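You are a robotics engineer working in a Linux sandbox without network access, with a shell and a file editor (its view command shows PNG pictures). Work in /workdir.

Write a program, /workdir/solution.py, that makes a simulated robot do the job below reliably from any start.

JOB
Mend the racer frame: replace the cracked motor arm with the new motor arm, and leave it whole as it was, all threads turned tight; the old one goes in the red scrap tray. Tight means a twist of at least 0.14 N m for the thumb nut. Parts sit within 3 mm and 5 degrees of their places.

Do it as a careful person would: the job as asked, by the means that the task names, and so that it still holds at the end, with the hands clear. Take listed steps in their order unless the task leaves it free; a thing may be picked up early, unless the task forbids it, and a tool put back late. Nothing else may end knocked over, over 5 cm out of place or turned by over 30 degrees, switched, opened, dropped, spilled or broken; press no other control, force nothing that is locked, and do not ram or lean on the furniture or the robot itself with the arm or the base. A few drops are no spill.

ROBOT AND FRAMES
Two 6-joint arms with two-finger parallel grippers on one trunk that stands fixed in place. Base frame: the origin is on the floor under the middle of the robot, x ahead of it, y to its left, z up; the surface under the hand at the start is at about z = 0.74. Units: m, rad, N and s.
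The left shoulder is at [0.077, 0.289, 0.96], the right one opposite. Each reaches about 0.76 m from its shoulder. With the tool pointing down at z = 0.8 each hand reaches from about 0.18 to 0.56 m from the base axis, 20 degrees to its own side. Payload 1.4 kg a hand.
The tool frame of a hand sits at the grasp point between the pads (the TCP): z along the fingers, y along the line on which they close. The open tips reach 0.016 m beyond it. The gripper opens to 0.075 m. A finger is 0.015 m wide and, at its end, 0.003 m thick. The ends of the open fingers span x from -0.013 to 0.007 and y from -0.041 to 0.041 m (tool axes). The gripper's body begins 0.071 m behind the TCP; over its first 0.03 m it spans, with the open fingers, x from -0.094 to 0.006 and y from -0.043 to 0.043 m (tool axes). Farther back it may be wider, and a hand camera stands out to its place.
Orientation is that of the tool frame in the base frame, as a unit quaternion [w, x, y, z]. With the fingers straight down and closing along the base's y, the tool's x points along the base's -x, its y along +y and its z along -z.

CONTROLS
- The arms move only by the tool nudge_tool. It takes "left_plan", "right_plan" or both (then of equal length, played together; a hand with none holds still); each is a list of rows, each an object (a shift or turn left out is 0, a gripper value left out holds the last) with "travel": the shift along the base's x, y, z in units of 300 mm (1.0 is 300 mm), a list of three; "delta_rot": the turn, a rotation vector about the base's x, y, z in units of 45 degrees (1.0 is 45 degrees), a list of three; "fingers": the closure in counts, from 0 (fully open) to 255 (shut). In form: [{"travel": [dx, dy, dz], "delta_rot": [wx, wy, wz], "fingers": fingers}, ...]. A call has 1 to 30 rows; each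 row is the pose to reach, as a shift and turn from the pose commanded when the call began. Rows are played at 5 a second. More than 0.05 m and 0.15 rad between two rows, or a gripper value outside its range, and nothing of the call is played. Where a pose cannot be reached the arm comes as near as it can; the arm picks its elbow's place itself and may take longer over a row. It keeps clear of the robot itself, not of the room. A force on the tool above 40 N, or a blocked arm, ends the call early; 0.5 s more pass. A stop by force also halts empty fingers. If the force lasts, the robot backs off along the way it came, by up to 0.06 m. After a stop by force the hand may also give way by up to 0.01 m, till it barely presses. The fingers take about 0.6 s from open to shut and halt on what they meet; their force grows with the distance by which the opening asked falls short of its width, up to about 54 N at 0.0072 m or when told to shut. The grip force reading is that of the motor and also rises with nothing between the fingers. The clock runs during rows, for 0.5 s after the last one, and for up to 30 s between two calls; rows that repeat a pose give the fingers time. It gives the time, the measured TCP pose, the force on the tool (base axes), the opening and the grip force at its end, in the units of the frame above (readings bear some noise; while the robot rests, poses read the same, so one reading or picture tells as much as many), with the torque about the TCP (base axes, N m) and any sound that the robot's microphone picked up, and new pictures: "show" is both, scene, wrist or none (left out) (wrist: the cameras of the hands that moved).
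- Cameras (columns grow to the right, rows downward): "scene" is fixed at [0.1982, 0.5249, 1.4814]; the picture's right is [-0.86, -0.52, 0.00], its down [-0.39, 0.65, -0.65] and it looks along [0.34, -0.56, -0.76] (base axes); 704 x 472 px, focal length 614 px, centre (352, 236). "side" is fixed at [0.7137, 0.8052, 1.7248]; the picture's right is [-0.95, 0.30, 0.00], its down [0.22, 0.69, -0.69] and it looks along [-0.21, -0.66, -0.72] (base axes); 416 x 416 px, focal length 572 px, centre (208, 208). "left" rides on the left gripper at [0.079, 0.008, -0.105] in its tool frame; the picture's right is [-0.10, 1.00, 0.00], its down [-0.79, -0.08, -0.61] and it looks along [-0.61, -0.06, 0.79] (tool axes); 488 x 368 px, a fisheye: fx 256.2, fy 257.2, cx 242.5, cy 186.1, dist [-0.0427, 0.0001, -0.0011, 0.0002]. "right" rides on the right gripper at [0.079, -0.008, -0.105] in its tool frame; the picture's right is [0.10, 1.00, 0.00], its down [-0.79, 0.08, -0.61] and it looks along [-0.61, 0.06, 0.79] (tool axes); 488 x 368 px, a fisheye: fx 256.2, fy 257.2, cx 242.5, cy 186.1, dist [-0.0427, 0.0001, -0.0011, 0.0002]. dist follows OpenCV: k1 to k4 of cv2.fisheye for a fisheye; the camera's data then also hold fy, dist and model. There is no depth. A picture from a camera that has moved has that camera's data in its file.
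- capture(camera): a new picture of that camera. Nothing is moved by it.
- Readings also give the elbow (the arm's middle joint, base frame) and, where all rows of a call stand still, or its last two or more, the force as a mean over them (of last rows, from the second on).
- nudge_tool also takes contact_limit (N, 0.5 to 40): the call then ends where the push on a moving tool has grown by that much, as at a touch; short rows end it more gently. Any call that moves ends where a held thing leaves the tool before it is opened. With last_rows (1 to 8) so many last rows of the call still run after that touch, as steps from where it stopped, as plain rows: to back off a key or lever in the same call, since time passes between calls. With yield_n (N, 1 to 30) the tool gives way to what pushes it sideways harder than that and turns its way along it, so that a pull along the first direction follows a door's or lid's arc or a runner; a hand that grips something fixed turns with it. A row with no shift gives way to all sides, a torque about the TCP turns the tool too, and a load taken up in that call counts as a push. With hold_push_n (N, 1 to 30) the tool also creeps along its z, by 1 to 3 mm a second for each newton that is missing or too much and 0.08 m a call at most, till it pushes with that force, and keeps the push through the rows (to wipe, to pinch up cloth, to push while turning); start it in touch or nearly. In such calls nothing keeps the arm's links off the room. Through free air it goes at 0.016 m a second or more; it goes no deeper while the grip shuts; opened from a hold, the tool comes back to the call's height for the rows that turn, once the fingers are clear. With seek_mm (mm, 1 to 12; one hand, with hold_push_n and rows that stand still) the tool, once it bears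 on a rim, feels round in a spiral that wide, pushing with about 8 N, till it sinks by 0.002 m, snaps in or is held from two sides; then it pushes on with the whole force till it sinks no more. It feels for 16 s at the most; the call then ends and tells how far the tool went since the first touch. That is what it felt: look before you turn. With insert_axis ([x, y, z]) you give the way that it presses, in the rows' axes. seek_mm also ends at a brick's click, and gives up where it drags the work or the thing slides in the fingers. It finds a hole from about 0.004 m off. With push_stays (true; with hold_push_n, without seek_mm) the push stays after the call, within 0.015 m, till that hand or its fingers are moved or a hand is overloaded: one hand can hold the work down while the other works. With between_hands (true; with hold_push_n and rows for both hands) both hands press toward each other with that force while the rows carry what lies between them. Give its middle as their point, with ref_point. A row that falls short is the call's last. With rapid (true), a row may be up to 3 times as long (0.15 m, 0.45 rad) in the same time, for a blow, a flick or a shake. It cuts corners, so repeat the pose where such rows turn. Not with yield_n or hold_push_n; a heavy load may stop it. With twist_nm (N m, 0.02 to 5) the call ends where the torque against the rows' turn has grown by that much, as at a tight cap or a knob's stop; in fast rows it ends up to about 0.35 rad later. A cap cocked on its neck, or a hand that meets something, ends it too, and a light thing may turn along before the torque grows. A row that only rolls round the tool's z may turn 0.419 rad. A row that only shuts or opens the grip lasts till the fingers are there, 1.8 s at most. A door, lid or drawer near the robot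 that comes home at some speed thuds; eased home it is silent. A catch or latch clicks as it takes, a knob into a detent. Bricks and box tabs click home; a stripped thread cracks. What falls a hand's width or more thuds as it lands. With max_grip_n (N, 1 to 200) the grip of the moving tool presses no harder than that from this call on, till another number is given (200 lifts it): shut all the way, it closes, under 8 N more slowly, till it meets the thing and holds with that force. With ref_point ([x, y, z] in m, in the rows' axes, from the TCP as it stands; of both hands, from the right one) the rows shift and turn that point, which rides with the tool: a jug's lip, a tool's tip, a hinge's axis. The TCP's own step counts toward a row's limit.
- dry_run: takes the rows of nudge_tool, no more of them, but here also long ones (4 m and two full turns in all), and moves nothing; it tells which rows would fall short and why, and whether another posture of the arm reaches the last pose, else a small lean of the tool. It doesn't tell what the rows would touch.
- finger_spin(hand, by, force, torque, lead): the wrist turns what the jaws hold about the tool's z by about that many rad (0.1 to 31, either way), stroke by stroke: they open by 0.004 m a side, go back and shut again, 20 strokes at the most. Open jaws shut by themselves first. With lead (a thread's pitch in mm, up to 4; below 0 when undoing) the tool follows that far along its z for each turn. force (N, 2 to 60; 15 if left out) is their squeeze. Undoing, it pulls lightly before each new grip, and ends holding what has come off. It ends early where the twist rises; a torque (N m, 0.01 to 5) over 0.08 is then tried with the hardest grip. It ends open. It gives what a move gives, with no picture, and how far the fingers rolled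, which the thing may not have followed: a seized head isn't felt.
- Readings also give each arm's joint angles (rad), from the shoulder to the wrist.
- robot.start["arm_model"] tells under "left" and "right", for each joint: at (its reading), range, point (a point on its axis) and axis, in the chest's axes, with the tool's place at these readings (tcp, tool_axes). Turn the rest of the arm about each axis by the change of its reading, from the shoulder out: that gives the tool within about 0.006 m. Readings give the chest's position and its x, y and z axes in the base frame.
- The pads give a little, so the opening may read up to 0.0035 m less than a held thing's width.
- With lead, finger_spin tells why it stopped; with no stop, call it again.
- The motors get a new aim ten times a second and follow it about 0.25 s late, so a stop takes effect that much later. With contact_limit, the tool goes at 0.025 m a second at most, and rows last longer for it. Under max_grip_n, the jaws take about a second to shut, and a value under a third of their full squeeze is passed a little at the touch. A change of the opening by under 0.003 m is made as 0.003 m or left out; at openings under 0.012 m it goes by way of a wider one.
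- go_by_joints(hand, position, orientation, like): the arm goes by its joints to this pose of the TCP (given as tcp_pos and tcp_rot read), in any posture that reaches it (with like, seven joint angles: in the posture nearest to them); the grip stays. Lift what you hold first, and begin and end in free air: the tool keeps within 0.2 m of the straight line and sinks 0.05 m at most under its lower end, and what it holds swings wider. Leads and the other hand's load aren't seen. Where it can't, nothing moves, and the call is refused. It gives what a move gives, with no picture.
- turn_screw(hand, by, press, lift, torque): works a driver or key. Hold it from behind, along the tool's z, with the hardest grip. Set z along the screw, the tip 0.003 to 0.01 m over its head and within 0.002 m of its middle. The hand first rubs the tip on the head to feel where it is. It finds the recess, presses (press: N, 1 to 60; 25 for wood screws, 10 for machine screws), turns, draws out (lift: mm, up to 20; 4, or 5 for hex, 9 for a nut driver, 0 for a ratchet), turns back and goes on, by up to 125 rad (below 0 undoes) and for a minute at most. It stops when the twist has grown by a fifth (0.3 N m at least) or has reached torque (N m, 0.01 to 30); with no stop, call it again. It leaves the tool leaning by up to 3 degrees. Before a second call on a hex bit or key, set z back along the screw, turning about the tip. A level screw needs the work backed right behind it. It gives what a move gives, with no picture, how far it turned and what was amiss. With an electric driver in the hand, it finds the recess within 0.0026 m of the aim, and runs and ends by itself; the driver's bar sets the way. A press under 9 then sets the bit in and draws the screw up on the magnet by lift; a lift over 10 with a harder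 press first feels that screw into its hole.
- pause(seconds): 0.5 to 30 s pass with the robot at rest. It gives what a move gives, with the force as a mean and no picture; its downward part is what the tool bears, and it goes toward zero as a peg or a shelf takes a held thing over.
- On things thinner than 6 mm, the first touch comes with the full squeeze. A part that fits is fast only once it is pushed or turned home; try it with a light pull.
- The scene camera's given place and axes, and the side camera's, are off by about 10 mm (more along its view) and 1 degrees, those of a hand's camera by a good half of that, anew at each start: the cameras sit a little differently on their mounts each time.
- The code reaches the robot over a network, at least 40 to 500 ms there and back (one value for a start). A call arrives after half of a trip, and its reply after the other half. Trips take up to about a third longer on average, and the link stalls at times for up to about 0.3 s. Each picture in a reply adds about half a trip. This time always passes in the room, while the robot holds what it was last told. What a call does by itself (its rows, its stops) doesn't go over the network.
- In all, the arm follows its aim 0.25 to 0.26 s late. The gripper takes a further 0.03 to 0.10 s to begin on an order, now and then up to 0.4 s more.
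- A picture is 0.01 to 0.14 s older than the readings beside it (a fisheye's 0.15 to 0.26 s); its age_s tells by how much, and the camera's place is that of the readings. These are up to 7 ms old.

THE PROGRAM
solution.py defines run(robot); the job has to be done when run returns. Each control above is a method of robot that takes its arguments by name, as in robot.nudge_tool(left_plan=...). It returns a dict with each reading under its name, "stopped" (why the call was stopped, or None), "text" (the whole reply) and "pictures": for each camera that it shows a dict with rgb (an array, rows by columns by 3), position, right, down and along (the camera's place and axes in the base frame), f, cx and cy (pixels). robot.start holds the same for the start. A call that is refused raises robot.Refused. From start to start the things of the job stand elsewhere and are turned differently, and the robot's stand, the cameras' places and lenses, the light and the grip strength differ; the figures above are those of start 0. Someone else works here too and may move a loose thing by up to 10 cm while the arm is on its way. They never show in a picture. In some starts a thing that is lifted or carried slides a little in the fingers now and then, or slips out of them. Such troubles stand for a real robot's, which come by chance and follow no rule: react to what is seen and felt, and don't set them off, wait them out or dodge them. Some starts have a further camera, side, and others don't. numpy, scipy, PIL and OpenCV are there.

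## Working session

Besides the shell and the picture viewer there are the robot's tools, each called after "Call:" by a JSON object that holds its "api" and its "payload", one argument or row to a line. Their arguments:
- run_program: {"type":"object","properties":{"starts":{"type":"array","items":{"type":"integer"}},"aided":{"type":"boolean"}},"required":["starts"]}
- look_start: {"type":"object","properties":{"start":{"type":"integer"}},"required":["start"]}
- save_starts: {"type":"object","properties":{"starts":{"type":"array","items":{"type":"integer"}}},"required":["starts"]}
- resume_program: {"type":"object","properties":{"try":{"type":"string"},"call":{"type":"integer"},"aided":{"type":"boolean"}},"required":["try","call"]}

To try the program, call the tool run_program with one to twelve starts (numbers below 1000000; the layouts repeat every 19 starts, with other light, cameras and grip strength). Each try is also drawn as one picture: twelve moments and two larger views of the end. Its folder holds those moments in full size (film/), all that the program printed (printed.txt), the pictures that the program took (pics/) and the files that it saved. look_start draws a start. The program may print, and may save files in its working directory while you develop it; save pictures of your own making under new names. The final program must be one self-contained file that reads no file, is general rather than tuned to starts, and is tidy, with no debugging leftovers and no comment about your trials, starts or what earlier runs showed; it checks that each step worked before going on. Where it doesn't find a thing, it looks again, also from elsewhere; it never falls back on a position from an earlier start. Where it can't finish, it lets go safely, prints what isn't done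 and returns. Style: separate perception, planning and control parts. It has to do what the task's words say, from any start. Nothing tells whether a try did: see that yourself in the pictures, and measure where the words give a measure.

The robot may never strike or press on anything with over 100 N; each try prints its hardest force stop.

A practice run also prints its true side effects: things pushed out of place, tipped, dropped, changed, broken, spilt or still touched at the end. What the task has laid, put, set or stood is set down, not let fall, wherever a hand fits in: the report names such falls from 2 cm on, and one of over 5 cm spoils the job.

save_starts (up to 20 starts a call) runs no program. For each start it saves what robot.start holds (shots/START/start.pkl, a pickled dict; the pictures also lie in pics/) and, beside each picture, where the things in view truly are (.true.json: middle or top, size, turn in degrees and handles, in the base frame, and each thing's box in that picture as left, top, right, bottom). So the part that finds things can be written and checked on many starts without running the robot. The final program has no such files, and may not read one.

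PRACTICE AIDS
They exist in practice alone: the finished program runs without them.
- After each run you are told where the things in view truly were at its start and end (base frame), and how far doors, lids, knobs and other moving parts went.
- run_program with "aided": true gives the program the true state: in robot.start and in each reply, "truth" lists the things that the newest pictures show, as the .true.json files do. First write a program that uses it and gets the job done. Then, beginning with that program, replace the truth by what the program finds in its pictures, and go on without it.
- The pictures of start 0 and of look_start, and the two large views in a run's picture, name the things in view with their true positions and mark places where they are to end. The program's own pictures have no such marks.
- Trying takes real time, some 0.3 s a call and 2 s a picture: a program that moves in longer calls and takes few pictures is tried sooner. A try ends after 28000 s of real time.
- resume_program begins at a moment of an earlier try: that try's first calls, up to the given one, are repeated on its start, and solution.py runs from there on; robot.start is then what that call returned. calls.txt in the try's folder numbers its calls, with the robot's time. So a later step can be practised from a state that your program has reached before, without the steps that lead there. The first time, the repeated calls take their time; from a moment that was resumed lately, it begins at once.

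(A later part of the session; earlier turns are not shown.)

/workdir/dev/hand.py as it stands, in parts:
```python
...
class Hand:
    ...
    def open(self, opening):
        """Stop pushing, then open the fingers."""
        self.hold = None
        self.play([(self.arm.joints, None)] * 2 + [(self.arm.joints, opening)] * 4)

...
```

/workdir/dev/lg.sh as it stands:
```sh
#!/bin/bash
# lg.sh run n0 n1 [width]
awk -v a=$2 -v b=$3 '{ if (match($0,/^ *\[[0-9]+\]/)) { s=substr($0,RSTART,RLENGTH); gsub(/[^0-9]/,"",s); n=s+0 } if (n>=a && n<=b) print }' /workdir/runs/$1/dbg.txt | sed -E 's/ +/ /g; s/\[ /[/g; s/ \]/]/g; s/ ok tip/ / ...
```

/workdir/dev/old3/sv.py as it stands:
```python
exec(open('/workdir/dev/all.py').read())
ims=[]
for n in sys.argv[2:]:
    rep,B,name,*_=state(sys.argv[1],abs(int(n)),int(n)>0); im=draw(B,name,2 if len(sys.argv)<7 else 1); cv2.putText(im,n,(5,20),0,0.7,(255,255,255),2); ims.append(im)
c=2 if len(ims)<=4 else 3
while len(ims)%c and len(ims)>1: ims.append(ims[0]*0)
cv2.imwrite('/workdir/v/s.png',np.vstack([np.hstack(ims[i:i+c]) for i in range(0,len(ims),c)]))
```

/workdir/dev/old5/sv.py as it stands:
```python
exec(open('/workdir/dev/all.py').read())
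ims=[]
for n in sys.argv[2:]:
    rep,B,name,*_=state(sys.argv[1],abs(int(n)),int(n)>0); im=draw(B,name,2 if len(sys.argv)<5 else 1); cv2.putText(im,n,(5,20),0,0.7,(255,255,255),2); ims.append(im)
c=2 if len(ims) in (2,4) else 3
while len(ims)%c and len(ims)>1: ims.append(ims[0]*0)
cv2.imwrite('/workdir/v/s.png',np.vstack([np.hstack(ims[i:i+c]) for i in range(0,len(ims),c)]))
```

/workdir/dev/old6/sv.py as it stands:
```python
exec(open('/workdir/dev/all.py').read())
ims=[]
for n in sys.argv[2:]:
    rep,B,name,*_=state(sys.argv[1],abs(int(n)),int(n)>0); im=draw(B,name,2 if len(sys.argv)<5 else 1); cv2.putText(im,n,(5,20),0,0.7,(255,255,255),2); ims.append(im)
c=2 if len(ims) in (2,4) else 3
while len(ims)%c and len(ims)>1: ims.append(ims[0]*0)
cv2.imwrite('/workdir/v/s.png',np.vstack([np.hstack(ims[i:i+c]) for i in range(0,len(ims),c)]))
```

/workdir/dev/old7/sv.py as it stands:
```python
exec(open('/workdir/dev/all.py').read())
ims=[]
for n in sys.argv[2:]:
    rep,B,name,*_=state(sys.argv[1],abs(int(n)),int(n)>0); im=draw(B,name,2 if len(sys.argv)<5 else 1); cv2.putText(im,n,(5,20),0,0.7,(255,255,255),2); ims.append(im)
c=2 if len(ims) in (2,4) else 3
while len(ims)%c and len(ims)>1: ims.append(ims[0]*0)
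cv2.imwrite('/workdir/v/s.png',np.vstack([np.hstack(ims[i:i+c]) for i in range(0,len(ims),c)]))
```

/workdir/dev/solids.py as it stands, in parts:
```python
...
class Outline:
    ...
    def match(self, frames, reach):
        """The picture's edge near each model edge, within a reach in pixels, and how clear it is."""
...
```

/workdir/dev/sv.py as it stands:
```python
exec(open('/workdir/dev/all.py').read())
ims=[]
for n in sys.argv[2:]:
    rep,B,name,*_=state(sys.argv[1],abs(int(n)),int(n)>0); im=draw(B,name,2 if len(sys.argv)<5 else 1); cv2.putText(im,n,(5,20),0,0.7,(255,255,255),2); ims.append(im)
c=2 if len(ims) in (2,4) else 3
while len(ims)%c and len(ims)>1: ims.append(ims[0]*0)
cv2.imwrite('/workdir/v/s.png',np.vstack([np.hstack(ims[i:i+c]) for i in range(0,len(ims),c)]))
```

```bash
cd /workdir/dev; cat dbg.py; cat all.py; cat dv.py
```

```text
LOG=open('dbg.txt','w',buffering=1)
def dp(*a): print(*a,file=LOG)
class SystemExit_(Exception): pass
class Rec:
    def __init__(s,r): s._r=r; s.start=r.start; s.Refused=r.Refused; s.n=0; s.last=r.start; s.pics={}
    def __getattr__(s,name):
        if name.startswith('_'): raise AttributeError(name)
        def f(**kw):
            o=getattr(s._r,name)(**kw); s.n+=1
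            if 'clock' in o or 'truth' in o: s.last=o
            s.pics.update(o.get('pictures',{}))
            if o.get('stopped'): dp('   [%d] STOPPED'%s.n,o['stopped'])
            for l in o['text'].split('\n'):
                if l and ('out of reach' in l or not l.startswith(('left','right','chest','clock','taken'))): dp('   [%d] >'%s.n,l[:300])
            return o
        return f
CENTRES={'motor arm':(69.5,0,17.5),'cracked motor arm':(69.5,0,17.5),'clamp plate':(0,0,10),'thumb nut':(0,0,8),'scrap tray':(0,0,14)}
def terr(R,part):
    c=carry(part.world,np.array(CENTRES[part.kind.name])*MM); T=[t for t in R.last.get('truth',[]) if t['name']==part.kind.name]
    if not T: return ''
    t=min(T,key=lambda t:np.linalg.norm(t['centre']-c))
    return ' | %s true %s y%.0f t%.0f err %s'%(part.kind.name[:5],(np.array(t['centre'])*1000-(0,0,740)).round().astype(int),t['yaw'],t.get('tilt',0),(c-t['centre'])/MM)
def instrument(R,rep):
    B=rep.bench; os.makedirs('snaps',exist_ok=True)
    def wrap_(cls,name,post):
        old=getattr(cls,name)
        def f(self,*a,**k):
            r=old(self,*a,**k); post(self,r,*a,**k); return r
        setattr(cls,name,f)
    def pre(cls,*ns):
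        for name in ns:
            def mk(old,name):
                def f(self,*a,**k):
                    dp('[%d] -- %s'%(R.n,name)); return old(self,*a,**k)
                return f
            setattr(cls,name,mk(getattr(cls,name),name))
    pre(Handler,'seek','close_in','take_hold','draw_out','let_go','set_down','park','offer','rest','look_at')
    pre(NutDriver,'start_on_thread','run_down','tighten'); pre(Hand,'wait')
    wrap_(NutDriver,'catch_thread',lambda s,r,*a: dp('    catch ->',r))
    wrap_(Bench,'see_fallen',lambda s,r,name,part: dp('    fallen ->',r,fp(part.world),terr(R,part)))
    old_obs=Bench.observe
    LAST=[]
    wrap_(Sighting,'confirm',lambda s,r,*a,**k: LAST.append(sshow(B,s,r)))
    def obs(self,name,target=None):
        before=snap(rep); LAST.clear(); reaches=None; r=old_obs(self,name,target); load=self.load_of(name); A=self.arms[name]
        s='[%d] %s tip %s w%.1f F%s %s'%(R.n,'ok ' if r else 'BAD',fp(A.world@pose((0,0,0.016),TOOL_DOWN))[:4],A.opening/MM,np.array(R.last.get(name+'_force',[0])),' '.join(LAST))
        if load: s+=' held %s'%fp(inverse(self.body.world)@raised(load.world,0.74))+terr(R,load)
        elif isinstance(target,Part): s+=(' h %.2f'%(target.state[2,3]/MM-33) if target.kind is NUT and target.parent else '')+terr(R,target)
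        dp(s)
        P=dict(R.pics[name]); P['rgb']=cv2.imencode('.png',np.asarray(P['rgb']))[1]
        pickle.dump((before,snap(rep),name,None if target is None else self.belief.nodes.index(target),reaches,P,R.last.get('truth')),open('snaps/%04d.pkl'%R.n,'wb'))
        return r
    Bench.observe=obs
    wrap_(Bench,'search',lambda s,r,name,part,*a,**k: dp('    search',name,part.kind.name,'%.2f'%r[0],fp(r[1])))
    wrap_(Bench,'register',lambda s,r,name: dp('    register',name,r))
    wrap_(Planner,'hold',lambda s,r,*a,**k: dp('    hold',r and (r.arm.side,round(r.heading/DEG),round(r.lean/DEG))))
    wrap_(Planner,'sweep',lambda s,r,*a,**k: dp('    sweep',np.array([r.lean,r.low,r.high])/DEG))
    wrap_(Planner,'parking',lambda s,r,*a,**k: dp('    parking',None if r is None else fp(r)))
    wrap_(Bench,'parting',lambda s,r,*a: dp('[%d] height %.1f racer lift %.1f'%(R.n,r[0]/MM,r[1]/MM),[(t['centre'],t.get('tilt')) for t in R.last.get('truth',[]) if t['name']=='racer body']))
    wrap_(Handler,'offer',lambda s,r,*a: dp('    offer ->',np.array(r)/MM))
    wrap_(NutDriver,'stroke',lambda s,r,*a: dp('      turns %.2f'%s.turns))
    RAW=open('raw.pkl','wb')
    old_play=Hand.play
    def play(self,rows,show='wrist',**k):
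        old_play(self,rows,show,**k)
        pickle.dump((R.n,self.side,self.aim_joints,self.arm.joints,{k:v for k,v in self.reply.items() if k not in('pictures','text')}),RAW); RAW.flush()
        if show=='none': dp('[%d]     T %s F %s w%.1f g%.0f'%(R.n,self.reply[self.side+'_torque'],self.reply[self.side+'_force'],self.arm.opening/MM,self.reply[self.side+'_gripper_force']))
    Hand.play=play
def run(robot):
    R=Rec(robot); first=0; S=None
    if robot.start['clock']>1:
        cands=[pickle.load(open(f,'rb')) for f in sorted(glob.glob('/workdir/runs/*/step*.pkl'),reverse=True)]
        S=[c for c in cands if c['clock']==robot.start['clock'] and c['pos']==robot.start['left_tcp_pos']][0]
        R.start=pickle.load(open(S['start'],'rb')); first=S['k']; R.n=S['n']
    else: pickle.dump(robot.start,open('start.pkl','wb'))
    R.pics.update(R.start['pictures'])
    rep=Repair(R); instrument(R,rep)
    if S: unsnap(rep,S['snap'])
    drops=dict(globals().get('DROPS',{}).get(int(os.getcwd().split('start')[-1]) if 'start' in os.getcwd() else -1,{})); old_travel=Hand.travel
    def travel(self,goal,opening=None):
        if self.hold and k in drops:
            up,dx,dy=drops.pop(k); part=self.hold.part; dp('[%d] INJECT DROP'%R.n)
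            if up is None: old_travel(self,goal,opening); up=1
            top=pose((dx*MM,dy*MM,up*MM))@self.arm.world; rows=self.rows_along(between(self.arm.world,raised(top,0.02),0.012))
            self.hold=None; m=max(1,round(up/12))
            self.play([(j,None if i<m else (part.kind.width+10)*MM) for i,(j,_) in enumerate(rows[:m+2])]+[(rows[m+1][0],None)]*4)
            part.lose()
            rep.handler.refresh(); dp('[%d] DROPPED'%R.n,[(t['name'],t['centre'],t['yaw'],t.get('tilt')) for t in R.last['truth'] if t['name']==part.kind.name])
            self.wait(); dp('[%d] DROPPED'%R.n,[(t['name'],t['centre'],t['yaw'],t.get('tilt')) for t in R.last['truth'] if t['name']==part.kind.name])
            if globals().get('STOP_AT_DROP'): raise SystemExit_()
            raise Setback(f"the {part.kind.name} slipped out of the fingers")
        old_travel(self,goal,opening)
    Hand.travel=travel
    for k,(name,step) in list(enumerate(rep.steps()+[('withdraw',rep.withdraw)]))[first:]:
        if k>=globals().get('STOP',99): return
        for attempt in range(globals().get('TRIES',6)):
            if R.n and 'clock' in R.last: pickle.dump(dict(k=k,n=R.n,clock=R.last['clock'],pos=R.last['left_tcp_pos'],snap=snap(rep),start=S['start'] if S else os.path.abspath('start.pkl')),open('step%04d.pkl'%R.n,'wb'))
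            dp('[%d] ==== STEP %d %s'%(R.n,k,name))
            try:
                step(); break
            except SystemExit_:
                pickle.dump(dict(k=k,n=R.n,clock=R.last['clock'],pos=R.last['left_tcp_pos'],snap=snap(rep),start=S['start'] if S else os.path.abspath('start.pkl')),open('step%04d.pkl'%R.n,'wb')); return
            except (Setback,robot.Refused) as e:
                dp('[%d] SETBACK'%R.n,e); print('[%d] step %d:'%(R.n,k),e)
        else:
            print('NOT DONE',name); return
    print('done',R.n)
for _f in ('geo','cam','kin','solids','shapes','belief','fit','find','arm','bench','plan','hand','skills','job','dv'): exec(compile(open(f'/workdir/dev/{_f}.py').read(),_f+'.py','exec'))
from mont import mont
def shot(n):
    st=pickle.load(open(f'/workdir/shots/{n}/start.pkl','rb'))
    th=[t for f in glob.glob(f'/workdir/shots/{n}/pics/*.true.json') for t in json.load(open(f))['things']]
    b=[t for t in th if t['name']=='racer body'][0]; a=[t for t in th if t['name']=='motor arm' and t['centre'][2]<0.77][0]; tr=[t for t in th if t['name']=='scrap tray'][0]
    return st,b,a,tr
class Fake:
    Refused=Exception
    def __init__(s,start): s.start=start
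_reps={}
def state(run,n,after=True):
    d=glob.glob(f'/workdir/runs/{run}*')[0]
    if d not in _reps:
        f=d+'/start.pkl'
        if not os.path.exists(f): f=pickle.load(open(sorted(glob.glob(d+'/step*.pkl'))[0],'rb'))['start']
        _reps[d]=Repair(Fake(pickle.load(open(f,'rb'))))
    rep=_reps[d]; b,a,name,t,reaches,P,truth=pickle.load(open(d+'/snaps/%04d.pkl'%n,'rb'))
    unsnap(rep,a if after else b); P['rgb']=cv2.imdecode(P['rgb'],1); B=rep.bench; B.views[name]=View(P)
    return rep,B,name,(None if t is None else B.belief.nodes[t]),reaches,truth
import pickle,glob,json,time,sys,os
np.set_printoptions(linewidth=220,suppress=True,precision=1)
U=np.array([MM,MM,MM,DEG,DEG,DEG])
def draw(B,name,sc=2,view=None):
    view=view or B.views[name]; bodies=B.things+B.covers(name)
    back=inverse(B.cameras[name].world); fr=np.array([back@b.world for b in bodies]); ol=Outline(view,[b.shape for b in bodies],fr,len(bodies))
    im=cv2.resize((255*(view.rgb[:,:,::-1]/255)**0.8).astype(np.uint8),None,fx=sc,fy=sc,interpolation=cv2.INTER_CUBIC)
    if len(ol.points):
        f,cl=ol.match(fr,1.5); g=ol.gaps(fr,f)[0]
        for p,gg,c in zip(view.project(ol.seen(fr)),g,cl):
            x,y=np.round((p+.5)*sc-.5).astype(int); im[max(y,0):y+1+(sc>1),max(x,0):x+1+(sc>1)]=(0,255,255) if abs(gg)<1 and c>.3 else (0,0,255)
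    return im
def names(B):
    n={B.jig:'jig',B.body:'body',B.plate:'plate',B.spare:'new',B.tray:'tray',B.table:'table'}
    n.update({p:'crk' if p.kind is CRACKED else 'a%d'%k for k,p in enumerate(B.fitted)}); n.update({p:'n%d'%k for k,p in enumerate(B.nuts)})
    return n
def sshow(B,S,ok):
    n=names(B); g=S.group
    s=('' if ok else '!')+('racer' if len(g)>1 else n.get(g[0],'?'))+' %d/%d'%(S.agreeing.sum(),S.expected.sum())
    if len(g)>1: s+=' ('+' '.join('%s %d/%d'%(n[b],a,e) for b,a,e in zip(g,S.agreeing,S.expected) if e and n[b] in ('n0','n1','new','plate','crk'))+')'
    return s
def fp(fr): return np.r_[fr[:3,3]/MM-(0,0,740),yaw_of(fr)/DEG,tilt_of(fr)/DEG]
def snap(rep):
    B=rep.bench; nodes=B.belief.nodes; ix=lambda n: None if n is None else nodes.index(n); H=rep.handler.hands
    return dict(doubt=B.belief.doubt.copy(),nodes=[{k:(ix(v) if k=='parent' else v.name if k=='kind' else v) for k,v in n.__dict__.items() if k in ('state','parent','placed','kind','joints','pictured_joints','read','opening')} for n in nodes],
      hands={s:(h.aim_joints,h.resting,h.hold and (ix(h.hold.part),h.hold.heading,h.hold.lean)) for s,h in H.items()},cracked=ix(rep.cracked),seat=rep.seat,turns=[d.turns for d in rep.drivers],sweeps=[d.sweep and (d.sweep.lean,d.sweep.low,d.sweep.high) for d in rep.drivers],squeezing={s:h.squeezing for s,h in H.items()},used=list(rep.handler.planner.used_places),failed=list(rep.handler.planner.failed_tools))
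def unsnap(rep,S):
    B=rep.bench; nodes=B.belief.nodes; B.belief.doubt=S['doubt'].copy(); K={k.name:k for k in (ARM,CRACKED,NUT,PLATE,TRAY)}
    for n,d in zip(nodes,S['nodes']):
        for k,v in d.items(): setattr(n,k,(None if v is None else nodes[v]) if k=='parent' else K[v] if k=='kind' else v)
        if 'kind' in d: n.shape=n.kind.shape
    for s,(aim,r,hold) in S['hands'].items():
        h=rep.handler.hands[s]; h.aim_joints,h.resting=aim,r; h.hold=hold and Hold(h.arm,nodes[hold[0]],*hold[1:])
    rep.cracked=None if S['cracked'] is None else nodes[S['cracked']]; rep.seat=S['seat']
    for d,t in zip(rep.drivers,S.get('turns',(0,0))): d.turns=t
    for d,t in zip(rep.drivers,S.get('sweeps',(None,None))): d.sweep=t and Sweep(*t)
    rep.handler.planner.used_places=list(S.get('used',[])); rep.handler.planner.failed_tools=list(S.get('failed',[]))
    for s,q in S.get('squeezing',{}).items(): rep.handler.hands[s].squeezing=q
```

```bash
cd /workdir/dev; ls ../runs/021_start110 | head -30; cat > t62.py <<'E'
import pickle,sys,numpy as np,re
for run in sys.argv[1:]:
    d='/workdir/runs/'+run; f=open(d+'/raw.pkl','rb'); L=open(d+'/dbg.txt').read().split('\n')
    marks={int(re.match(r'\[(\d+)\]',l).group(1)):l.split('] ')[1] for l in L if re.match(r'\[\d+\] (-- (start_on|run_down|tighten)|==== STEP [1278])',l)}
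    out=[];last=None
    while True:
        try: n,side,aim,j,r=pickle.load(f)
        except EOFError: break
        T=r.get('truth') or []
        b=[t for t in T if t['name']=='racer body']; N=[t for t in T if t['name']=='thumb nut']
        if n in marks: out.append('\n  '+marks[n][:22]+':')
        if not b: continue
        for t in N:
            if abs(t['centre'][0]-b[0]['centre'][0]+0.052)<0.003 and abs(t['centre'][1]-b[0]['centre'][1])<0.003 and t['centre'][2]<0.79:
                s='%.1f/%d'%((t['centre'][2]-b[0]['centre'][2])*1000,t['yaw']-b[0]['yaw'])
                if s!=last: out.append(s)
                last=s
    print(run,' '.join(out))
E
python3 t62.py 021_start110 021_start107 019_start58 019_start72
```

```text
calls.txt
dbg.txt
film
film.png
pics
printed.txt
raw.pkl
snaps
solution.py
start.pkl
step0049.pkl
step0102.pkl
step0124.pkl
step0144.pkl
step0188.pkl
step0212.pkl
step0269.pkl
step0354.pkl
021_start110 18.0/0 18.0/171 19.0/-17 19.0/156 20.0/-32 20.0/140 21.0/-50 21.0/122 22.0/-66 22.0/106 23.0/-83 23.0/-82 23.0/90 23.0/262 24.0/262 24.0/81 25.0/81 26.0/81 
  ==== STEP 2 taking a t: 
  -- start_on_thread: 26.0/86 26.0/87 24.0/-87 23.0/-87 
  -- run_down: 23.0/93 22.0/-86 22.0/96 22.0/95 21.0/-83 21.0/98 20.0/-80 20.0/101 19.0/-77 19.0/104 18.0/-74 18.0/107 
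  -- tighten: 18.0/106 18.0/94 18.0/83 18.0/71 18.0/60 18.0/48 18.0/36 18.0/25 18.0/14 18.0/2 
  -- start_on_thread: 19.0/2 18.0/2 18.0/3 
  -- run_down: 18.0/2 18.0/3 18.0/2 18.0/3 18.0/2 
  -- tighten: 18.0/3
021_start107 18.0/0 18.0/171 19.0/-17 19.0/155 20.0/-32 20.0/140 21.0/-48 21.0/124 22.0/-63 22.0/108 23.0/-80 23.0/93 24.0/265 24.0/80 25.0/80 26.0/80 
  ==== STEP 2 taking a t: 
  -- start_on_thread: 24.0/81 24.0/-88 23.0/-88 
  -- run_down: 23.0/98 22.0/-76 22.0/110 21.0/-65 21.0/120 20.0/-54 20.0/133 19.0/-42 20.0/-42 19.0/143 19.0/-31 18.0/155 
  -- tighten: 18.0/144 18.0/132 18.0/121 18.0/109 18.0/97 18.0/85 18.0/74 18.0/62 18.0/50 18.0/39 18.0/30 18.0/21 18.0/11 18.0/1 
  -- start_on_thread: 19.0/1 19.0/0 19.0/1 18.0/1 
  -- run_down: 18.0/2 18.0/1 18.0/2 18.0/1 18.0/2 18.0/1 18.0/2 18.0/3 18.0/2 18.0/3 
  -- tighten: 18.0/4 18.0/3 18.0/4 18.0/3
019_start58 18.0/0 18.0/168 19.0/-23 19.0/146 20.0/-46 20.0/124 21.0/-67 21.0/103 22.0/-89 22.0/81 23.0/250 23.0/59 23.0/228 24.0/48 25.0/48 26.0/48 
  ==== STEP 2 taking a t: 
  -- start_on_thread: 26.0/32 24.0/33 24.0/34 24.0/221 23.0/221 
  -- run_down: 23.0/42 22.0/224 22.0/45 21.0/226 21.0/48 20.0/229 20.0/49 19.0/230 19.0/50 18.0/231 18.0/51 
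  -- tighten: 18.0/39 18.0/27 18.0/15 18.0/4 18.0/-8 18.0/-20 18.0/-31 18.0/-42 18.0/-51 
  -- start_on_thread: 18.0/-52 19.0/-51 18.0/-51 
  -- run_down: 
  -- tighten:
019_start72 18.0/0 18.0/168 19.0/-23 19.0/146 20.0/-46 20.0/123 21.0/-68 21.0/101 22.0/-90 22.0/79 23.0/246 23.0/55 23.0/56 24.0/224 23.0/224 24.0/43 26.0/43 
  ==== STEP 2 taking a t: 
  -- start_on_thread: 
  -- start_on_thread: 24.0/226 23.0/226 
  -- run_down: 23.0/46 22.0/227 22.0/48 21.0/229 21.0/49 20.0/230 20.0/50 19.0/231 19.0/51 18.0/230 18.0/50 
  -- tighten: 18.0/49 18.0/38 18.0/26 18.0/15 18.0/3 18.0/-9 18.0/-21 18.0/-33 18.0/-44 18.0/-56 18.0/-67 18.0/-76 
  -- start_on_thread: 
  -- run_down: 
  -- tighten:
```

```bash
cd /workdir/dev; ./lg.sh 021_start111 88 130 210 | head -70
```

```text
[88] T [-0.09, -0.15, -0.03] F [-2.9, 2.5, 0.4] w20.6 g38
 turns 5.83
[89]  [528.4 48.4 46.7 -89.9] w32.5 F[-5.3 2.1 -0.5] racer 720/872 (crk 64/84 n1 80/84 plate 120/159) h 6.00 | thumb true [532 50 47] y-160 t0 err [-4.8 -0.3 -0.]
 turns 6.17
[90] -- take_hold
[90]  [528. 47.7 46.3 35.2] w20.6 F[-3.9 2.5 0.4] n1 46/46 !n1 43/80 racer 623/780 (crk 0/1 plate 83/128) held [52.6 -0.7 38.9 0.4 0.3] | thumb true [533 50 47] y-35 t0 err [-6. -3.1 -0.1]
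[90] -- draw_out
[91] height 42.2 racer lift 0.6 [([0.48, 0.05, 0.763], 0)]
[91]  [527.3 47.9 50.2 35.2] w20.6 F[-2.5 1.8 0.7] n1 46/47 !n1 30/55 racer 663/802 (plate 85/130) held [52.1 -0.4 42.7 0.3 0.6] | thumb true [533 50 51] y-35 t0 err [-6.7 -3. -0.3]
[92] height 43.2 racer lift 0.3 [([0.48, 0.05, 0.763], 0)]
[92]  [528. 47.4 51. 35.2] w20.6 F[-1.5 1.2 -0.7] n1 46/47 !n1 31/56 racer 674/806 (plate 92/128) held [52.6 -0.8 43.4 0.3 0.7] | thumb true [533 50 51] y-35 t0 err [-6.1 -3.5 0.4]
[92] -- park
 parking [456. 204. 0. -34.6 0.]
[94] -- set_down
[95]  [450.8 207.8 87.1 -0.3] w20.3 F[1.9 -0.9 -1.1] !n1 1/46 n1 48/48 racer 803/1011 (crk 16/16 plate 131/173) held [-26.1 159.6 78.2 -34.7 1.] | thumb true [455 206 83] y-74 t1 err [-6.3 1.7 3.2]
 [96] STOPPED stopped in row 10 (left hand): the held thing left the tool; the commanded pose is now the measured one
 [96] > stopped in row 10 (left hand): the held thing left the tool; the commanded pose is now the measured one
[96] SETBACK the thumb nut slipped out of the fingers
[96] ==== STEP 2 taking a thumb nut off
[96] -- seek
[96] -- look_at
[96] -- rest
[98]  [464. 203.6 159.2 -13.1] w18.7 F[-0.6 -0.5 -0.1] racer 1078/1274 (crk 70/83 plate 173/196)
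 search left thumb nut 0.73 [519. 213. 0. 0. 0.]
 search scene thumb nut 0.74 [546. 282. 0. 0. 0.]
 search side thumb nut 0.76 [522. 207. 0. 0. 0.]
[100] -- look_at
[100] -- rest
[101]  [521.6 206.6 80.3 -11.6] w18.7 F[-2.2 1.1 0.2] racer 600/756 (crk 6/7 plate 85/123)
 search left thumb nut 0.60 [523. 217. 0. 0. 0.]
[101]  [521.7 208.8 80.2 -11.4] w18.7 F[-2.2 1.1 0.2] racer 608/758 (crk 6/6 plate 92/125) n1 42/62 | thumb true [459 200 10] y-49 t54 err [63.9 11.8 -2.]
[101] ==== STEP 3 taking the clamp plate off
 hold ('left', 0, 10)
[103] -- rest
[103] -- close_in
[104]  [473.3 49.9 77.8 -1.1] w47.9 F[-2.2 1.4 0.] racer 967/1107 (crk 91/108 plate 156/175) | clamp true [481 50 39] y-90 t0 err [-5.3 0.7 -0.]
[105]  [471.4 50.9 55.3 -1.2] w47.9 F[-1.3 0.4 -0.5] racer 846/944 (crk 98/115 plate 158/172) | clamp true [481 50 39] y-90 t0 err [-5.5 0.8 -0.]
[106]  [471.3 51.2 55.3 -1.2] w47.9 F[-0.8 -0.1 -0.8] racer 838/939 (crk 98/114 plate 154/174) | clamp true [481 50 39] y-90 t0 err [-5.6 0.8 -0.]
[107]  [474.2 49.4 59.3 -1.1] w47.9 F[-1.2 0.4 -0.1] racer 868/948 (crk 94/109 plate 167/174) | clamp true [481 50 39] y-90 t0 err [-5.6 0.8 -0.]
[108]  [472.9 50.2 34.3 -1.1] w47.9 F[-0.2 1. 0.1] racer 767/874 (crk 84/106 plate 154/168) | clamp true [481 50 39] y-90 t0 err [-5.7 0.8 -0.]
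[109]  [475.5 49. 37.6 -1.1] w47.9 F[-2.2 1.8 0.1] racer 775/872 (crk 84/104 plate 146/155) | clamp true [481 50 39] y-90 t0 err [-5.7 0.8 -0.]
[110]  [476. 49.7 37.6 -1.] w47.9 F[-1. -0.1 -0.3] racer 755/860 (crk 79/101 plate 145/163) | clamp true [481 50 39] y-90 t0 err [-5.7 0.7 -0.]
[111] -- take_hold
[111]  [476. 49.8 38.3 -0.8] w29.1 F[-0.7 0.1 1.] plate 96/107 !plate 102/113 racer 653/751 (crk 76/96) held [1.3 -0.8 29.5 -0.2 0.6] | clamp true [481 49 39] y-90 t0 err [-5.7 0.9 0.5]
[111] -- draw_out
[112] height 29.9 racer lift 0.2 [([0.48, 0.05, 0.763], 0)]
[112]  [474.9 50.5 38.8 -0.8] w29.1 F[0.5 0.7 -0.6] plate 96/107 !plate 97/108 racer 665/773 (crk 84/103) held [0.3 -0.1 30.1 -0.2 0.8] | clamp true [480 50 40] y-90 t0 err [-5.8 0.6 0.1]
[113] height 31.3 racer lift 0.2 [([0.48, 0.05, 0.763], 0)]
[113]  [474.9 50.6 40.2 -0.8] w29.1 F[-1.1 0.8 0.6] plate 105/119 !plate 77/118 racer 685/776 (crk 84/101) held [0.2 0.1 31.5 -0.1 0.9] | clamp true [480 50 41] y-90 t0 err [-5.8 0.7 0.5]
[114] height 33.2 racer lift 0.3 [([0.48, 0.05, 0.763], 0)]
[114]  [474.9 50.8 42.1 -0.8] w29.1 F[2.9 -2.3 -1.8] plate 107/121 !plate 111/122 racer 689/784 (crk 84/100) held [0.2 0.2 33.4 -0.1 1.] | clamp true [480 50 43] y-90 t1 err [-5.8 0.9 0.4]
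[115] height 33.7 racer lift 0.2 [([0.48, 0.05, 0.763], 0)]
[115]  [474.6 51. 42.5 -0.9] w29.1 F[3. -0.8 -1.] plate 104/124 !plate 87/122 racer 696/786 (crk 84/101) held [0. 0.5 33.9 -0. 1.1] | clamp true [480 51 43] y-90 t1 err [-6.1 0.1 0.9]
[116] height 34.9 racer lift 0.3 [([0.48, 0.05, 0.763], 0)]
[116]  [474.6 51. 43.8 -0.8] w29.1 F[0.6 0.3 -0.8] plate 107/118 !plate 106/117 racer 696/784 (crk 88/104) held [0. 0.5 35.1 -0.1 0.9] | clamp true [480 51 44] y-90 t0 err [-6.2 0.1 1.1]
[117] height 38.8 racer lift 0.3 [([0.48, 0.05, 0.763], 0)]
[117]  [475.8 50.3 47.7 -0.9] w29.1 F[1.4 -1.4 -1.8] plate 110/119 !plate 78/115 racer 711/779 (crk 88/105) held [1.2 -0.2 39. -0.2 0.5] | clamp true [481 50 48] y-90 t0 err [-5.9 0.4 1.]
[118] height 41.0 racer lift 0.4 [([0.48, 0.05, 0.763], 0)]
[118]  [475. 50.5 50. -0.9] w29.1 F[1.7 -0.1 -1.4] plate 107/116 !plate 99/114 racer 723/788 (crk 91/104) held [0.4 0. 41.4 -0.2 0.8] | clamp true [480 50 50] y-90 t0 err [-5.7 0.6 1.4]
[119]  [471.6 52.3 58.2 -1.] w29.1 F[-1.5 0.7 -0.9] plate 112/125 !plate 115/125 racer 720/793 (crk 95/106) held [-3.2 1.9 49.6 -0.2 1.8] | clamp true [476 52 60] y-90 t1 err [-5.1 0.4 -0.4]
[119] -- park
 parking [396. 204. 0. 0. 0.]
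[121] -- set_down
[122]  [390. 206.3 89. -0.7] w29.0 F[0.9 -0.8 -0.7] plate 119/131 !plate 124/129 racer 872/1006 (crk 83/104) held [-85.9 154.7 80.3 -0.1 1.1] | clamp true [396 202 79] y-90 t1 err [-6.7 4.4 11.3]
[123]  [408.6 199.2 34.5 -0.3] w29.0 F[-1.9 0.8 8.2] !plate 0/130 plate 129/139 racer 547/598 (crk 41/53) held [-64.8 147.1 18.2 -0.4 6.7] | clamp true [415 194 25] y-90 t7 err [-6.2 5. 3.1]
[124]  [415.7 200.6 31.3 0.2] w29.0 F[-2. 0.9 13.6] !plate 60/140 plate 166/168 racer 518/563 (crk 25/34) held [-56.2 148.9 14.5 0.2 10.8] | clamp true [423 196 22] y-90 t11 err [-6.4 4.6 2.3]
[124] SETBACK the clamp plate does not come down
[124] ==== STEP 3 taking the clamp plate off
[124] -- park
 parking [336. -60. 0. -60. 0.]
```

```bash
cd /workdir/dev; cat ../runs/021_start1{06,12,09,08,11}/printed.txt | cut -c1-150; ls ../runs/021_start111/film ../runs/021_start111/pics | head -30
```

```text
[155] step 4: the cracked motor arm slipped out of the fingers
[216] step 6: the clamp plate slipped out of the fingers
[263] step 7: the thumb nut slipped out of the fingers
[292] step 7: the thumb nut is nowhere to be seen
[305] step 7: the thumb nut was not where it was expected
[338] step 7: the thumb nut is nowhere to be seen
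[354] step 7: the thumb nut was not where it was expected
NOT DONE screwing a thumb nut on
[154] step 4: the cracked motor arm slipped out of the fingers
[185] step 4: the cracked motor arm is nowhere to be seen
[215] step 4: the cracked motor arm is nowhere to be seen
[245] step 4: the cracked motor arm is nowhere to be seen
[275] step 4: the cracked motor arm is nowhere to be seen
NOT DONE putting the cracked arm in the scrap tray
[142] step 4: the cracked motor arm was not where it was expected
[163] step 5: the motor arm slipped out of the fingers
[193] step 5: the motor arm is nowhere to be seen
[222] step 5: the motor arm is nowhere to be seen
[251] step 5: the motor arm is nowhere to be seen
[280] step 5: the motor arm is nowhere to be seen
NOT DONE fitting the new arm
[123] step 3: the clamp plate slipped out of the fingers
[185] step 5: the motor arm slipped out of the fingers
[203] step 5: the motor arm cannot be reached
[205] step 5: the motor arm cannot be reached
[207] step 5: the motor arm cannot be reached
[209] step 5: the motor arm cannot be reached
NOT DONE fitting the new arm
[96] step 2: the thumb nut slipped out of the fingers
[124] step 3: the clamp plate does not come down
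[364] step 8: the thumb nut was not where it was expected
[381] step 8: the thumb nut was not where it was expected
[394] step 8: the thumb nut was not where it was expected
[407] step 8: the thumb nut was not where it was expected
[416] step 8: the thumb nut was not where it was expected
NOT DONE screwing a thumb nut on
../runs/021_start111/film:
00_0s.png
01_56s.png
02_155s.png
03_263s.png
04_487s.png
05_631s.png
06_856s.png
07_1059s.png
08_1230s.png
09_1283s.png
10_1327s.png
11_1346s.png

../runs/021_start111/pics:
000_left.json
000_left.png
000_right.json
000_right.png
000_scene.json
000_scene.png
000_side.json
000_side.png
001_right.json
001_right.png
003_left.json
003_left.png
005_left.json
005_left.png
006_left.json
```

```bash
cd /workdir/dev; python3 sv.py 021_start111 98 101 123 124
```

```text
(no output)
```

View /workdir/v/s.png

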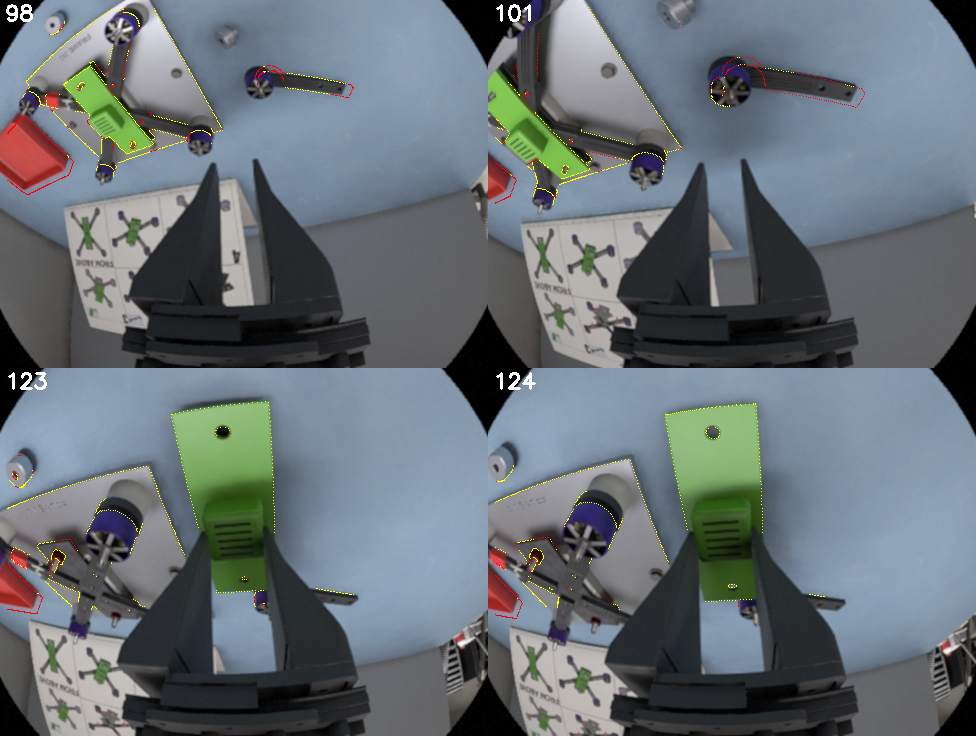

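```bash
cd /workdir/dev; ./lg.sh 021_start106 258 310 170 | grep -v "rest\|look_at" | head -50; ./lg.sh 021_start112 150 165 170 | grep -v "rest\|look_at"| head -20;  ./lg.sh 021_start109 160 172 170 | grep -v "rest\|look_at"| head -20; ./lg.sh 021_start108 182 205 170 | grep -v "rest\|look_at"| head -40
```

```text
[258]  [523.5 265.7 2.5 -9.9] w39.0 F[0.5 1. 1.1] racer 255/297 (plate 41/51 new 3/3) n0 95/101 | thumb true [516 263 8] y-98 t0 err [7.1 3.2 0.]
[259]  [523.6 265.5 2.5 -9.9] w39.0 F[0.6 -0.1 -1.8] racer 254/298 (plate 38/51 new 3/3) n0 95/101 | thumb true [516 263 8] y-98 t0 err [7. 3.1 0.]
[260]  [522.4 266.8 4.9 -9.6] w39.0 F[1.3 -0.1 0.1] racer 266/295 (plate 45/53 new 4/4) n0 92/101 | thumb true [516 263 8] y-98 t0 err [6.8 3.4 0.]
[261] -- take_hold
[261]  [521.7 266.7 4.8 -9.6] w20.9 F[2.2 -0.9 0.4] n0 46/49 !n0 43/49 racer 282/313 (plate 43/54 new 4/4) held [-15.4 165. 0.1 -89.5 0.2] | thumb true [516 263 8] y-98 t
[262]  [519.3 266.7 16.4 -9.5] w20.9 F[0.4 0.6 -1.] n0 45/49 !n0 45/48 racer 363/408 (plate 59/72 new 9/10) held [-18.1 164.9 11.8 -89.4 1.2] | thumb true [514 263 20] y-
[262] -- offer
 [263] STOPPED stopped in row 6 (left hand): the held thing left the tool; the commanded pose is now the measured one
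 [263] > stopped in row 6 (left hand): the held thing left the tool; the commanded pose is now the measured one
[263] SETBACK the thumb nut slipped out of the fingers
[263] ==== STEP 7 screwing a thumb nut on
 sweep [10. -90. 90.]
[263] -- start_on_thread
[263] -- seek
[265]  [522. 266.3 162.1 -4.5] w18.1 F[1.7 0.8 0.9] racer 1096/1236 (plate 146/204 new 73/77)
 search left thumb nut 0.87 [582. 261. 0. 0. 0.]
 search scene thumb nut 0.85 [549. 420. 0. 0. 0.]
 search side thumb nut 0.95 [588. 264. 0. 0. 0.]
[268]  [588.6 262.6 80.6 -4.] w18.1 F[-3.5 -0.1 -1.7] racer 623/699 (plate 75/110)
 search left thumb nut 0.82 [583. 262. 0. 0. 0.]
[268] BAD tip [588.7 262.6 80.6 -4.] w18.1 F[-3.5 -0.1 -1.7] racer 624/695 (plate 76/108) !n0 36/104 | thumb true [577 258 8] y-116 t180 err [6. 4. 0.]
[269]  [538.6 98.2 116.7 -22.8] w18.1 F[-3.4 0.9 -1.4] racer 1109/1167 (plate 176/185 new 92/116)
 search left thumb nut 0.99 [593.1 171. 8. 0. 0.]
 search left thumb nut 0.94 [581.1 168. 22. 0. 0.]
 search left thumb nut 0.92 [515.1 180. 36. 0. 0.]
 fallen -> False [583. 262. 0. 0. 0.] | thumb true [577 258 8] y-116 t180 err [6. 4. 0.]
[270]  [359.7 364.4 167.7 11.8] w18.1 F[0.8 0.5 0.] racer 1003/1056 (plate 155/181 new 75/76)
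 search left thumb nut 0.77 [717. 15. 0. 0. 0.]
 search scene thumb nut 0.86 [351. 549. 0. 0. 0.]
 search side thumb nut 0.79 [207. 372. 0. 0. 0.]
[273]  [354.2 549.7 79. 40.7] w18.1 F[-1.3 -1. 0.] !racer 0/0 ()
 search left thumb nut 0.00 [316. 514. 0. 0. 0.]
[273] BAD tip [354.2 549.7 79. 40.7] w18.1 F[-1.3 -1. 0.] !racer 0/0 () !n0 0/122 | thumb true [577 258 8] y-116 t180 err [-261. 256. 0.]
[274]  [397.4 118.1 161.2 -28.2] w18.1 F[-0.3 0.8 -1.5] racer 1188/1266 (plate 185/200 new 110/119)
 search left thumb nut 0.67 [675. 180. 0. 0. 0.]
 search scene thumb nut 0.83 [390. 240. 0. 0. 0.]
 search side thumb nut 0.63 [264. -27. 0. 0. 0.]
[277]  [391.1 241.9 82.7 -10.2] w18.1 F[1.8 -0.4 0.7] racer 775/840 (plate 67/102 new 86/100)
 search left thumb nut 0.24 [424. 205. 0. 0. 0.]
[277] BAD tip [391. 242. 82.8 -10.2] w18.1 F[1.8 -0.4 0.7] racer 758/822 (plate 69/102 new 88/101) !n0 23/93 | thumb true [577 258 8] y-116 t180 err [-153. -53. 0.]
[278]  [289.9 180.9 163.6 -27.3] w18.1 F[1.8 -0.3 -0.3] racer 836/912 (plate 111/113 new 44/44)
 search left thumb nut 0.60 [690. 168. 0. 0. 0.]
 search scene thumb nut 0.82 [255. 318. 0. 0. 0.]
 search side thumb nut 0.63 [159. 111. 0. 0. 0.]
[281]  [256.3 319.3 78.8 5.8] w18.1 F[-0.1 -0.5 -0.2] racer 291/297 (new 34/40)
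 search left thumb nut 0.00 [220. 283. 0. 0. 0.]
[281] BAD tip [255.9 319.7 79.3 5.8] w18.1 F[-0.1 -0.5 -0.2] racer 292/297 (new 35/40) !n0 0/141 | thumb true [381 47 8] y-75 t0 err [-161. 236. 0.]
[283]  [395.9 -153.4 162.3 24.2] w33.8 F[-2.1 -2.3 -0.5] racer 812/934 (plate 113/157 new 52/54)
 search right thumb nut 0.61 [438. 9. 0. 0. 0.]
 search scene thumb nut 0.86 [228. 549. 0. 0. 0.]
[150]  [487.8 49.4 44. 47.1] w14.9 F[0.9 1.2 -0.8] crk 83/87 !crk 78/82 racer 752/831 () held [-6. -2.7 38.5 -133.5 1.6] | crack true [476 47 59] y-133 t2 err [7.5 -1.8 -
[150] -- set_down
[150] INJECT DROP
[153] DROPPED [('cracked motor arm', [0.518, 0.007, 0.758], -83.0, 94)]
[153] -- wait
[154] DROPPED [('cracked motor arm', [0.518, 0.007, 0.758], -83.0, 94)]
[154] SETBACK the cracked motor arm slipped out of the fingers
[154] ==== STEP 4 putting the cracked arm in the scrap tray
[154] -- seek
[157]  [537.7 99.3 125.2 -22.6] w48.3 F[-1.5 1.5 -0.5] racer 1037/1127 ()
 search left cracked motor arm 0.99 [571.4 63.3 8. -110. 0.]
 search left cracked motor arm 0.91 [571.4 75.3 22. -115. 0.]
 search left cracked motor arm 0.79 [571.4 81.3 36. -120. 0.]
 fallen -> False [530.7 94.5 76. -133.1 1.7] | crack true [518 7 18] y-83 t94 err [-34.3 37.1 77.6]
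[158]  [485.8 48.4 157.6 -30.8] w48.3 F[1.2 -1.5 0.7] racer 1010/1099 ()
 search left cracked motor arm 1.00 [579. 60. 0. -110. 0.]
 search scene cracked motor arm 0.96 [576. 54. 0. -110. 0.]
 search side cracked motor arm 0.91 [573. 51. 0. -115. 0.]
[161]  [563.2 -1.1 81. -31.] w48.3 F[0.4 -0.7 0.2] racer 590/631 ()
 search left cracked motor arm 1.00 [592. 58. 0. -120. 0.]
[162] DROPPED [('motor arm', [0.528, 0.15, 0.78], -46.0, 0), ('motor arm', [0.528, 0.249, 0.78], 46.0, 0), ('motor arm', [0.431, 0.249, 0.78], 135.0, 0), ('motor arm', [0
[162] -- wait
[163] DROPPED [('motor arm', [0.528, 0.15, 0.78], -46.0, 0), ('motor arm', [0.528, 0.249, 0.78], 46.0, 0), ('motor arm', [0.431, 0.249, 0.78], 135.0, 0), ('motor arm', [0
[163] SETBACK the motor arm slipped out of the fingers
[163] ==== STEP 5 fitting the new arm
[163] -- seek
[165]  [490. 197.8 118.6 -12.9] w43.8 F[1.1 -0.4 -0.1] racer 1036/1101 ()
 search left motor arm 1.00 [457.6 280. 8. 0. 0.]
 search left motor arm 1.00 [442.6 277. 22. 0. 0.]
 search left motor arm 1.00 [427.6 274. 36. 0. 0.]
 fallen -> False [490.8 188.6 99.3 -136.7 0.6] | motor true [393 189 26] y149 t92 err [47.2 -48.2 90.3]
[166]  [445. 145.9 160. -22.1] w43.8 F[2.4 0.1 1.2] racer 1033/1088 ()
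 search left motor arm 0.54 [477. 93. 0. 15. 0.]
 search scene motor arm 0.61 [411. 318. 0. -105. 0.]
 search side motor arm 0.65 [351. 183. 0. 50. 0.]
[169]  [390.5 232.6 81.2 -11.6] w43.8 F[2.8 -0.3 -0.5] racer 824/944 ()
 search left motor arm 0.71 [334. 214. 0. 30. 0.]
[169] BAD tip [390.5 232.6 81.1 -11.6] w43.8 F[2.8 -0.3 -0.5] racer 798/916 () !new 3/123 | motor true [431 249 40] y135 t0 err [-36.8 -0.2 -22.5]
[170]  [401. 118.6 160.4 -28.] w43.8 F[0.4 0.4 0.1] racer 1062/1132 ()
 search left motor arm 0.54 [486. 93. 0. 15. 0.]
[184] DROPPED [('motor arm', [0.579, 0.051, 0.78], -44.0, 0), ('motor arm', [0.579, 0.149, 0.78], 44.0, 0), ('motor arm', [0.481, 0.149, 0.78], 136.0, 0), ('motor arm', [
[184] -- wait
[185] DROPPED [('motor arm', [0.579, 0.051, 0.78], -44.0, 0), ('motor arm', [0.579, 0.149, 0.78], 44.0, 0), ('motor arm', [0.481, 0.149, 0.78], 136.0, 0), ('motor arm', [
[185] SETBACK the motor arm slipped out of the fingers
[185] ==== STEP 5 fitting the new arm
[185] -- seek
[187]  [540.5 100.6 117.7 -22.3] w43.9 F[0.5 0.6 -0.1] racer 1073/1165 ()
 search left motor arm 1.00 [506.7 182.1 8. 0. 0.]
 search left motor arm 1.00 [494.7 179.1 22. 0. 0.]
 search left motor arm 1.00 [479.7 176.1 36. 0. 0.]
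 fallen -> False [532.2 98.6 93.5 -134.8 1.3] | motor true [452 81 23] y-166 t92 err [31.6 -32. 88.4]
[188]  [486.2 53.1 158.5 -30.3] w43.9 F[4.3 -3. 0.9] racer 1022/1126 ()
 search left motor arm 0.54 [525. 207. 0. -15. 0.]
 search scene motor arm 0.68 [474. -30. 0. 115. 0.]
 search side motor arm 0.63 [462. -27. 0. 105. 0.]
[191]  [446.6 29. 76.2 -34.9] w43.9 F[2.1 -0.7 -0.4] racer 745/958 ()
 search left motor arm 0.69 [475. -32. 0. 120. 0.]
[191] BAD tip [446.4 29. 76.1 -34.8] w43.9 F[2.1 -0.7 -0.4] racer 726/886 () !new 12/162 | motor true [452 81 23] y-166 t92 err [-11.8 -52.8 -5.5]
[192]  [397.1 119.4 164.8 -28.4] w43.9 F[1.7 -1.2 -0.1] racer 1052/1164 ()
 search left motor arm 0.58 [372. 156. 0. -60. 0.]
 search scene motor arm 0.63 [384. 159. 0. -70. 0.]
 search side motor arm 0.57 [522. 207. 0. -15. 0.]
[195]  [408. 99.7 78.5 -29.6] w43.9 F[0.4 -0.7 1.] racer 800/893 ()
 search left motor arm 0.65 [382. 163. 0. -70. 0.]
[195] BAD tip [408. 99.7 78.4 -29.6] w43.9 F[0.4 -0.7 1.] racer 783/856 () !new 12/143 | motor true [452 81 23] y-166 t92 err [-46.2 16.7 -5.5]
[197]  [399.7 -150.8 161.8 23.9] w33.8 F[-1.7 -0.2 -1.] racer 766/857 ()
 search right motor arm 0.76 [555. -9. 0. 25. 0.]
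 search scene motor arm 0.57 [573. 207. 0. -165. 0.]
 search side motor arm 0.57 [570. 207. 0. -165. 0.]
[201]  [617.3 15.8 84.5 -26.9] w43.9 F[-0.9 0.1 0.6] racer 414/460 ()
 search left motor arm 0.61 [520. 1. 0. 10. 0.]
[201]  [617.4 14.8 84.5 -26.9] w43.9 F[-0.9 0.1 0.6] racer 345/381 () new 44/78 | motor true [579 51 40] y-44 t0 err [8.2 -39.4 -18.5]
 hold None
 hold None
[203] SETBACK the motor arm cannot be reached
[203] ==== STEP 5 fitting the new arm
 hold None
 hold None
[205] SETBACK the motor arm cannot be reached
[205] ==== STEP 5 fitting the new arm
```

```bash
cd /workdir/runs; for d in 0{09,10,11,13,14,15,16,17,19,20,21}_*; do f=$d/dbg.txt; [ -f $f ] || f=$d/printed.txt; n=$(grep -c "left the tool; " $f); last=$(tail -1 $d/calls.txt | cut -c1-30); s=$(grep "STOPPED.*left the tool" $f | sed -E 's/.*(\[[0-9]+\]).*row ([0-9]+).*/\1r\2/' | tr '\n' ' '); echo "$d | $last | $s"; done 2>/dev/null | awk -F'|' '{print}' | grep -v "| $" ; ls -d 0{09,10,11,13,14,15,16,17,19,20,21}_* | wc -l
```

```text
016_start51 | 199 702.3 s nudge_tool | [199]r7 
019_start58 | 363 1280.8 s nudge_tool | [220]r6 
019_start72 | 428 1433.2 s nudge_tool | [154]r4 
021_start103 | 623 1756.3 s nudge_tool | [185]r6 
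021_start105 | 421 1435.3 s nudge_tool | [159]r4 
021_start106 | 354 979.4 s nudge_tool | [263]r6 
021_start111 | 416 1345.3 s nudge_tool | [96]r10 
63
```

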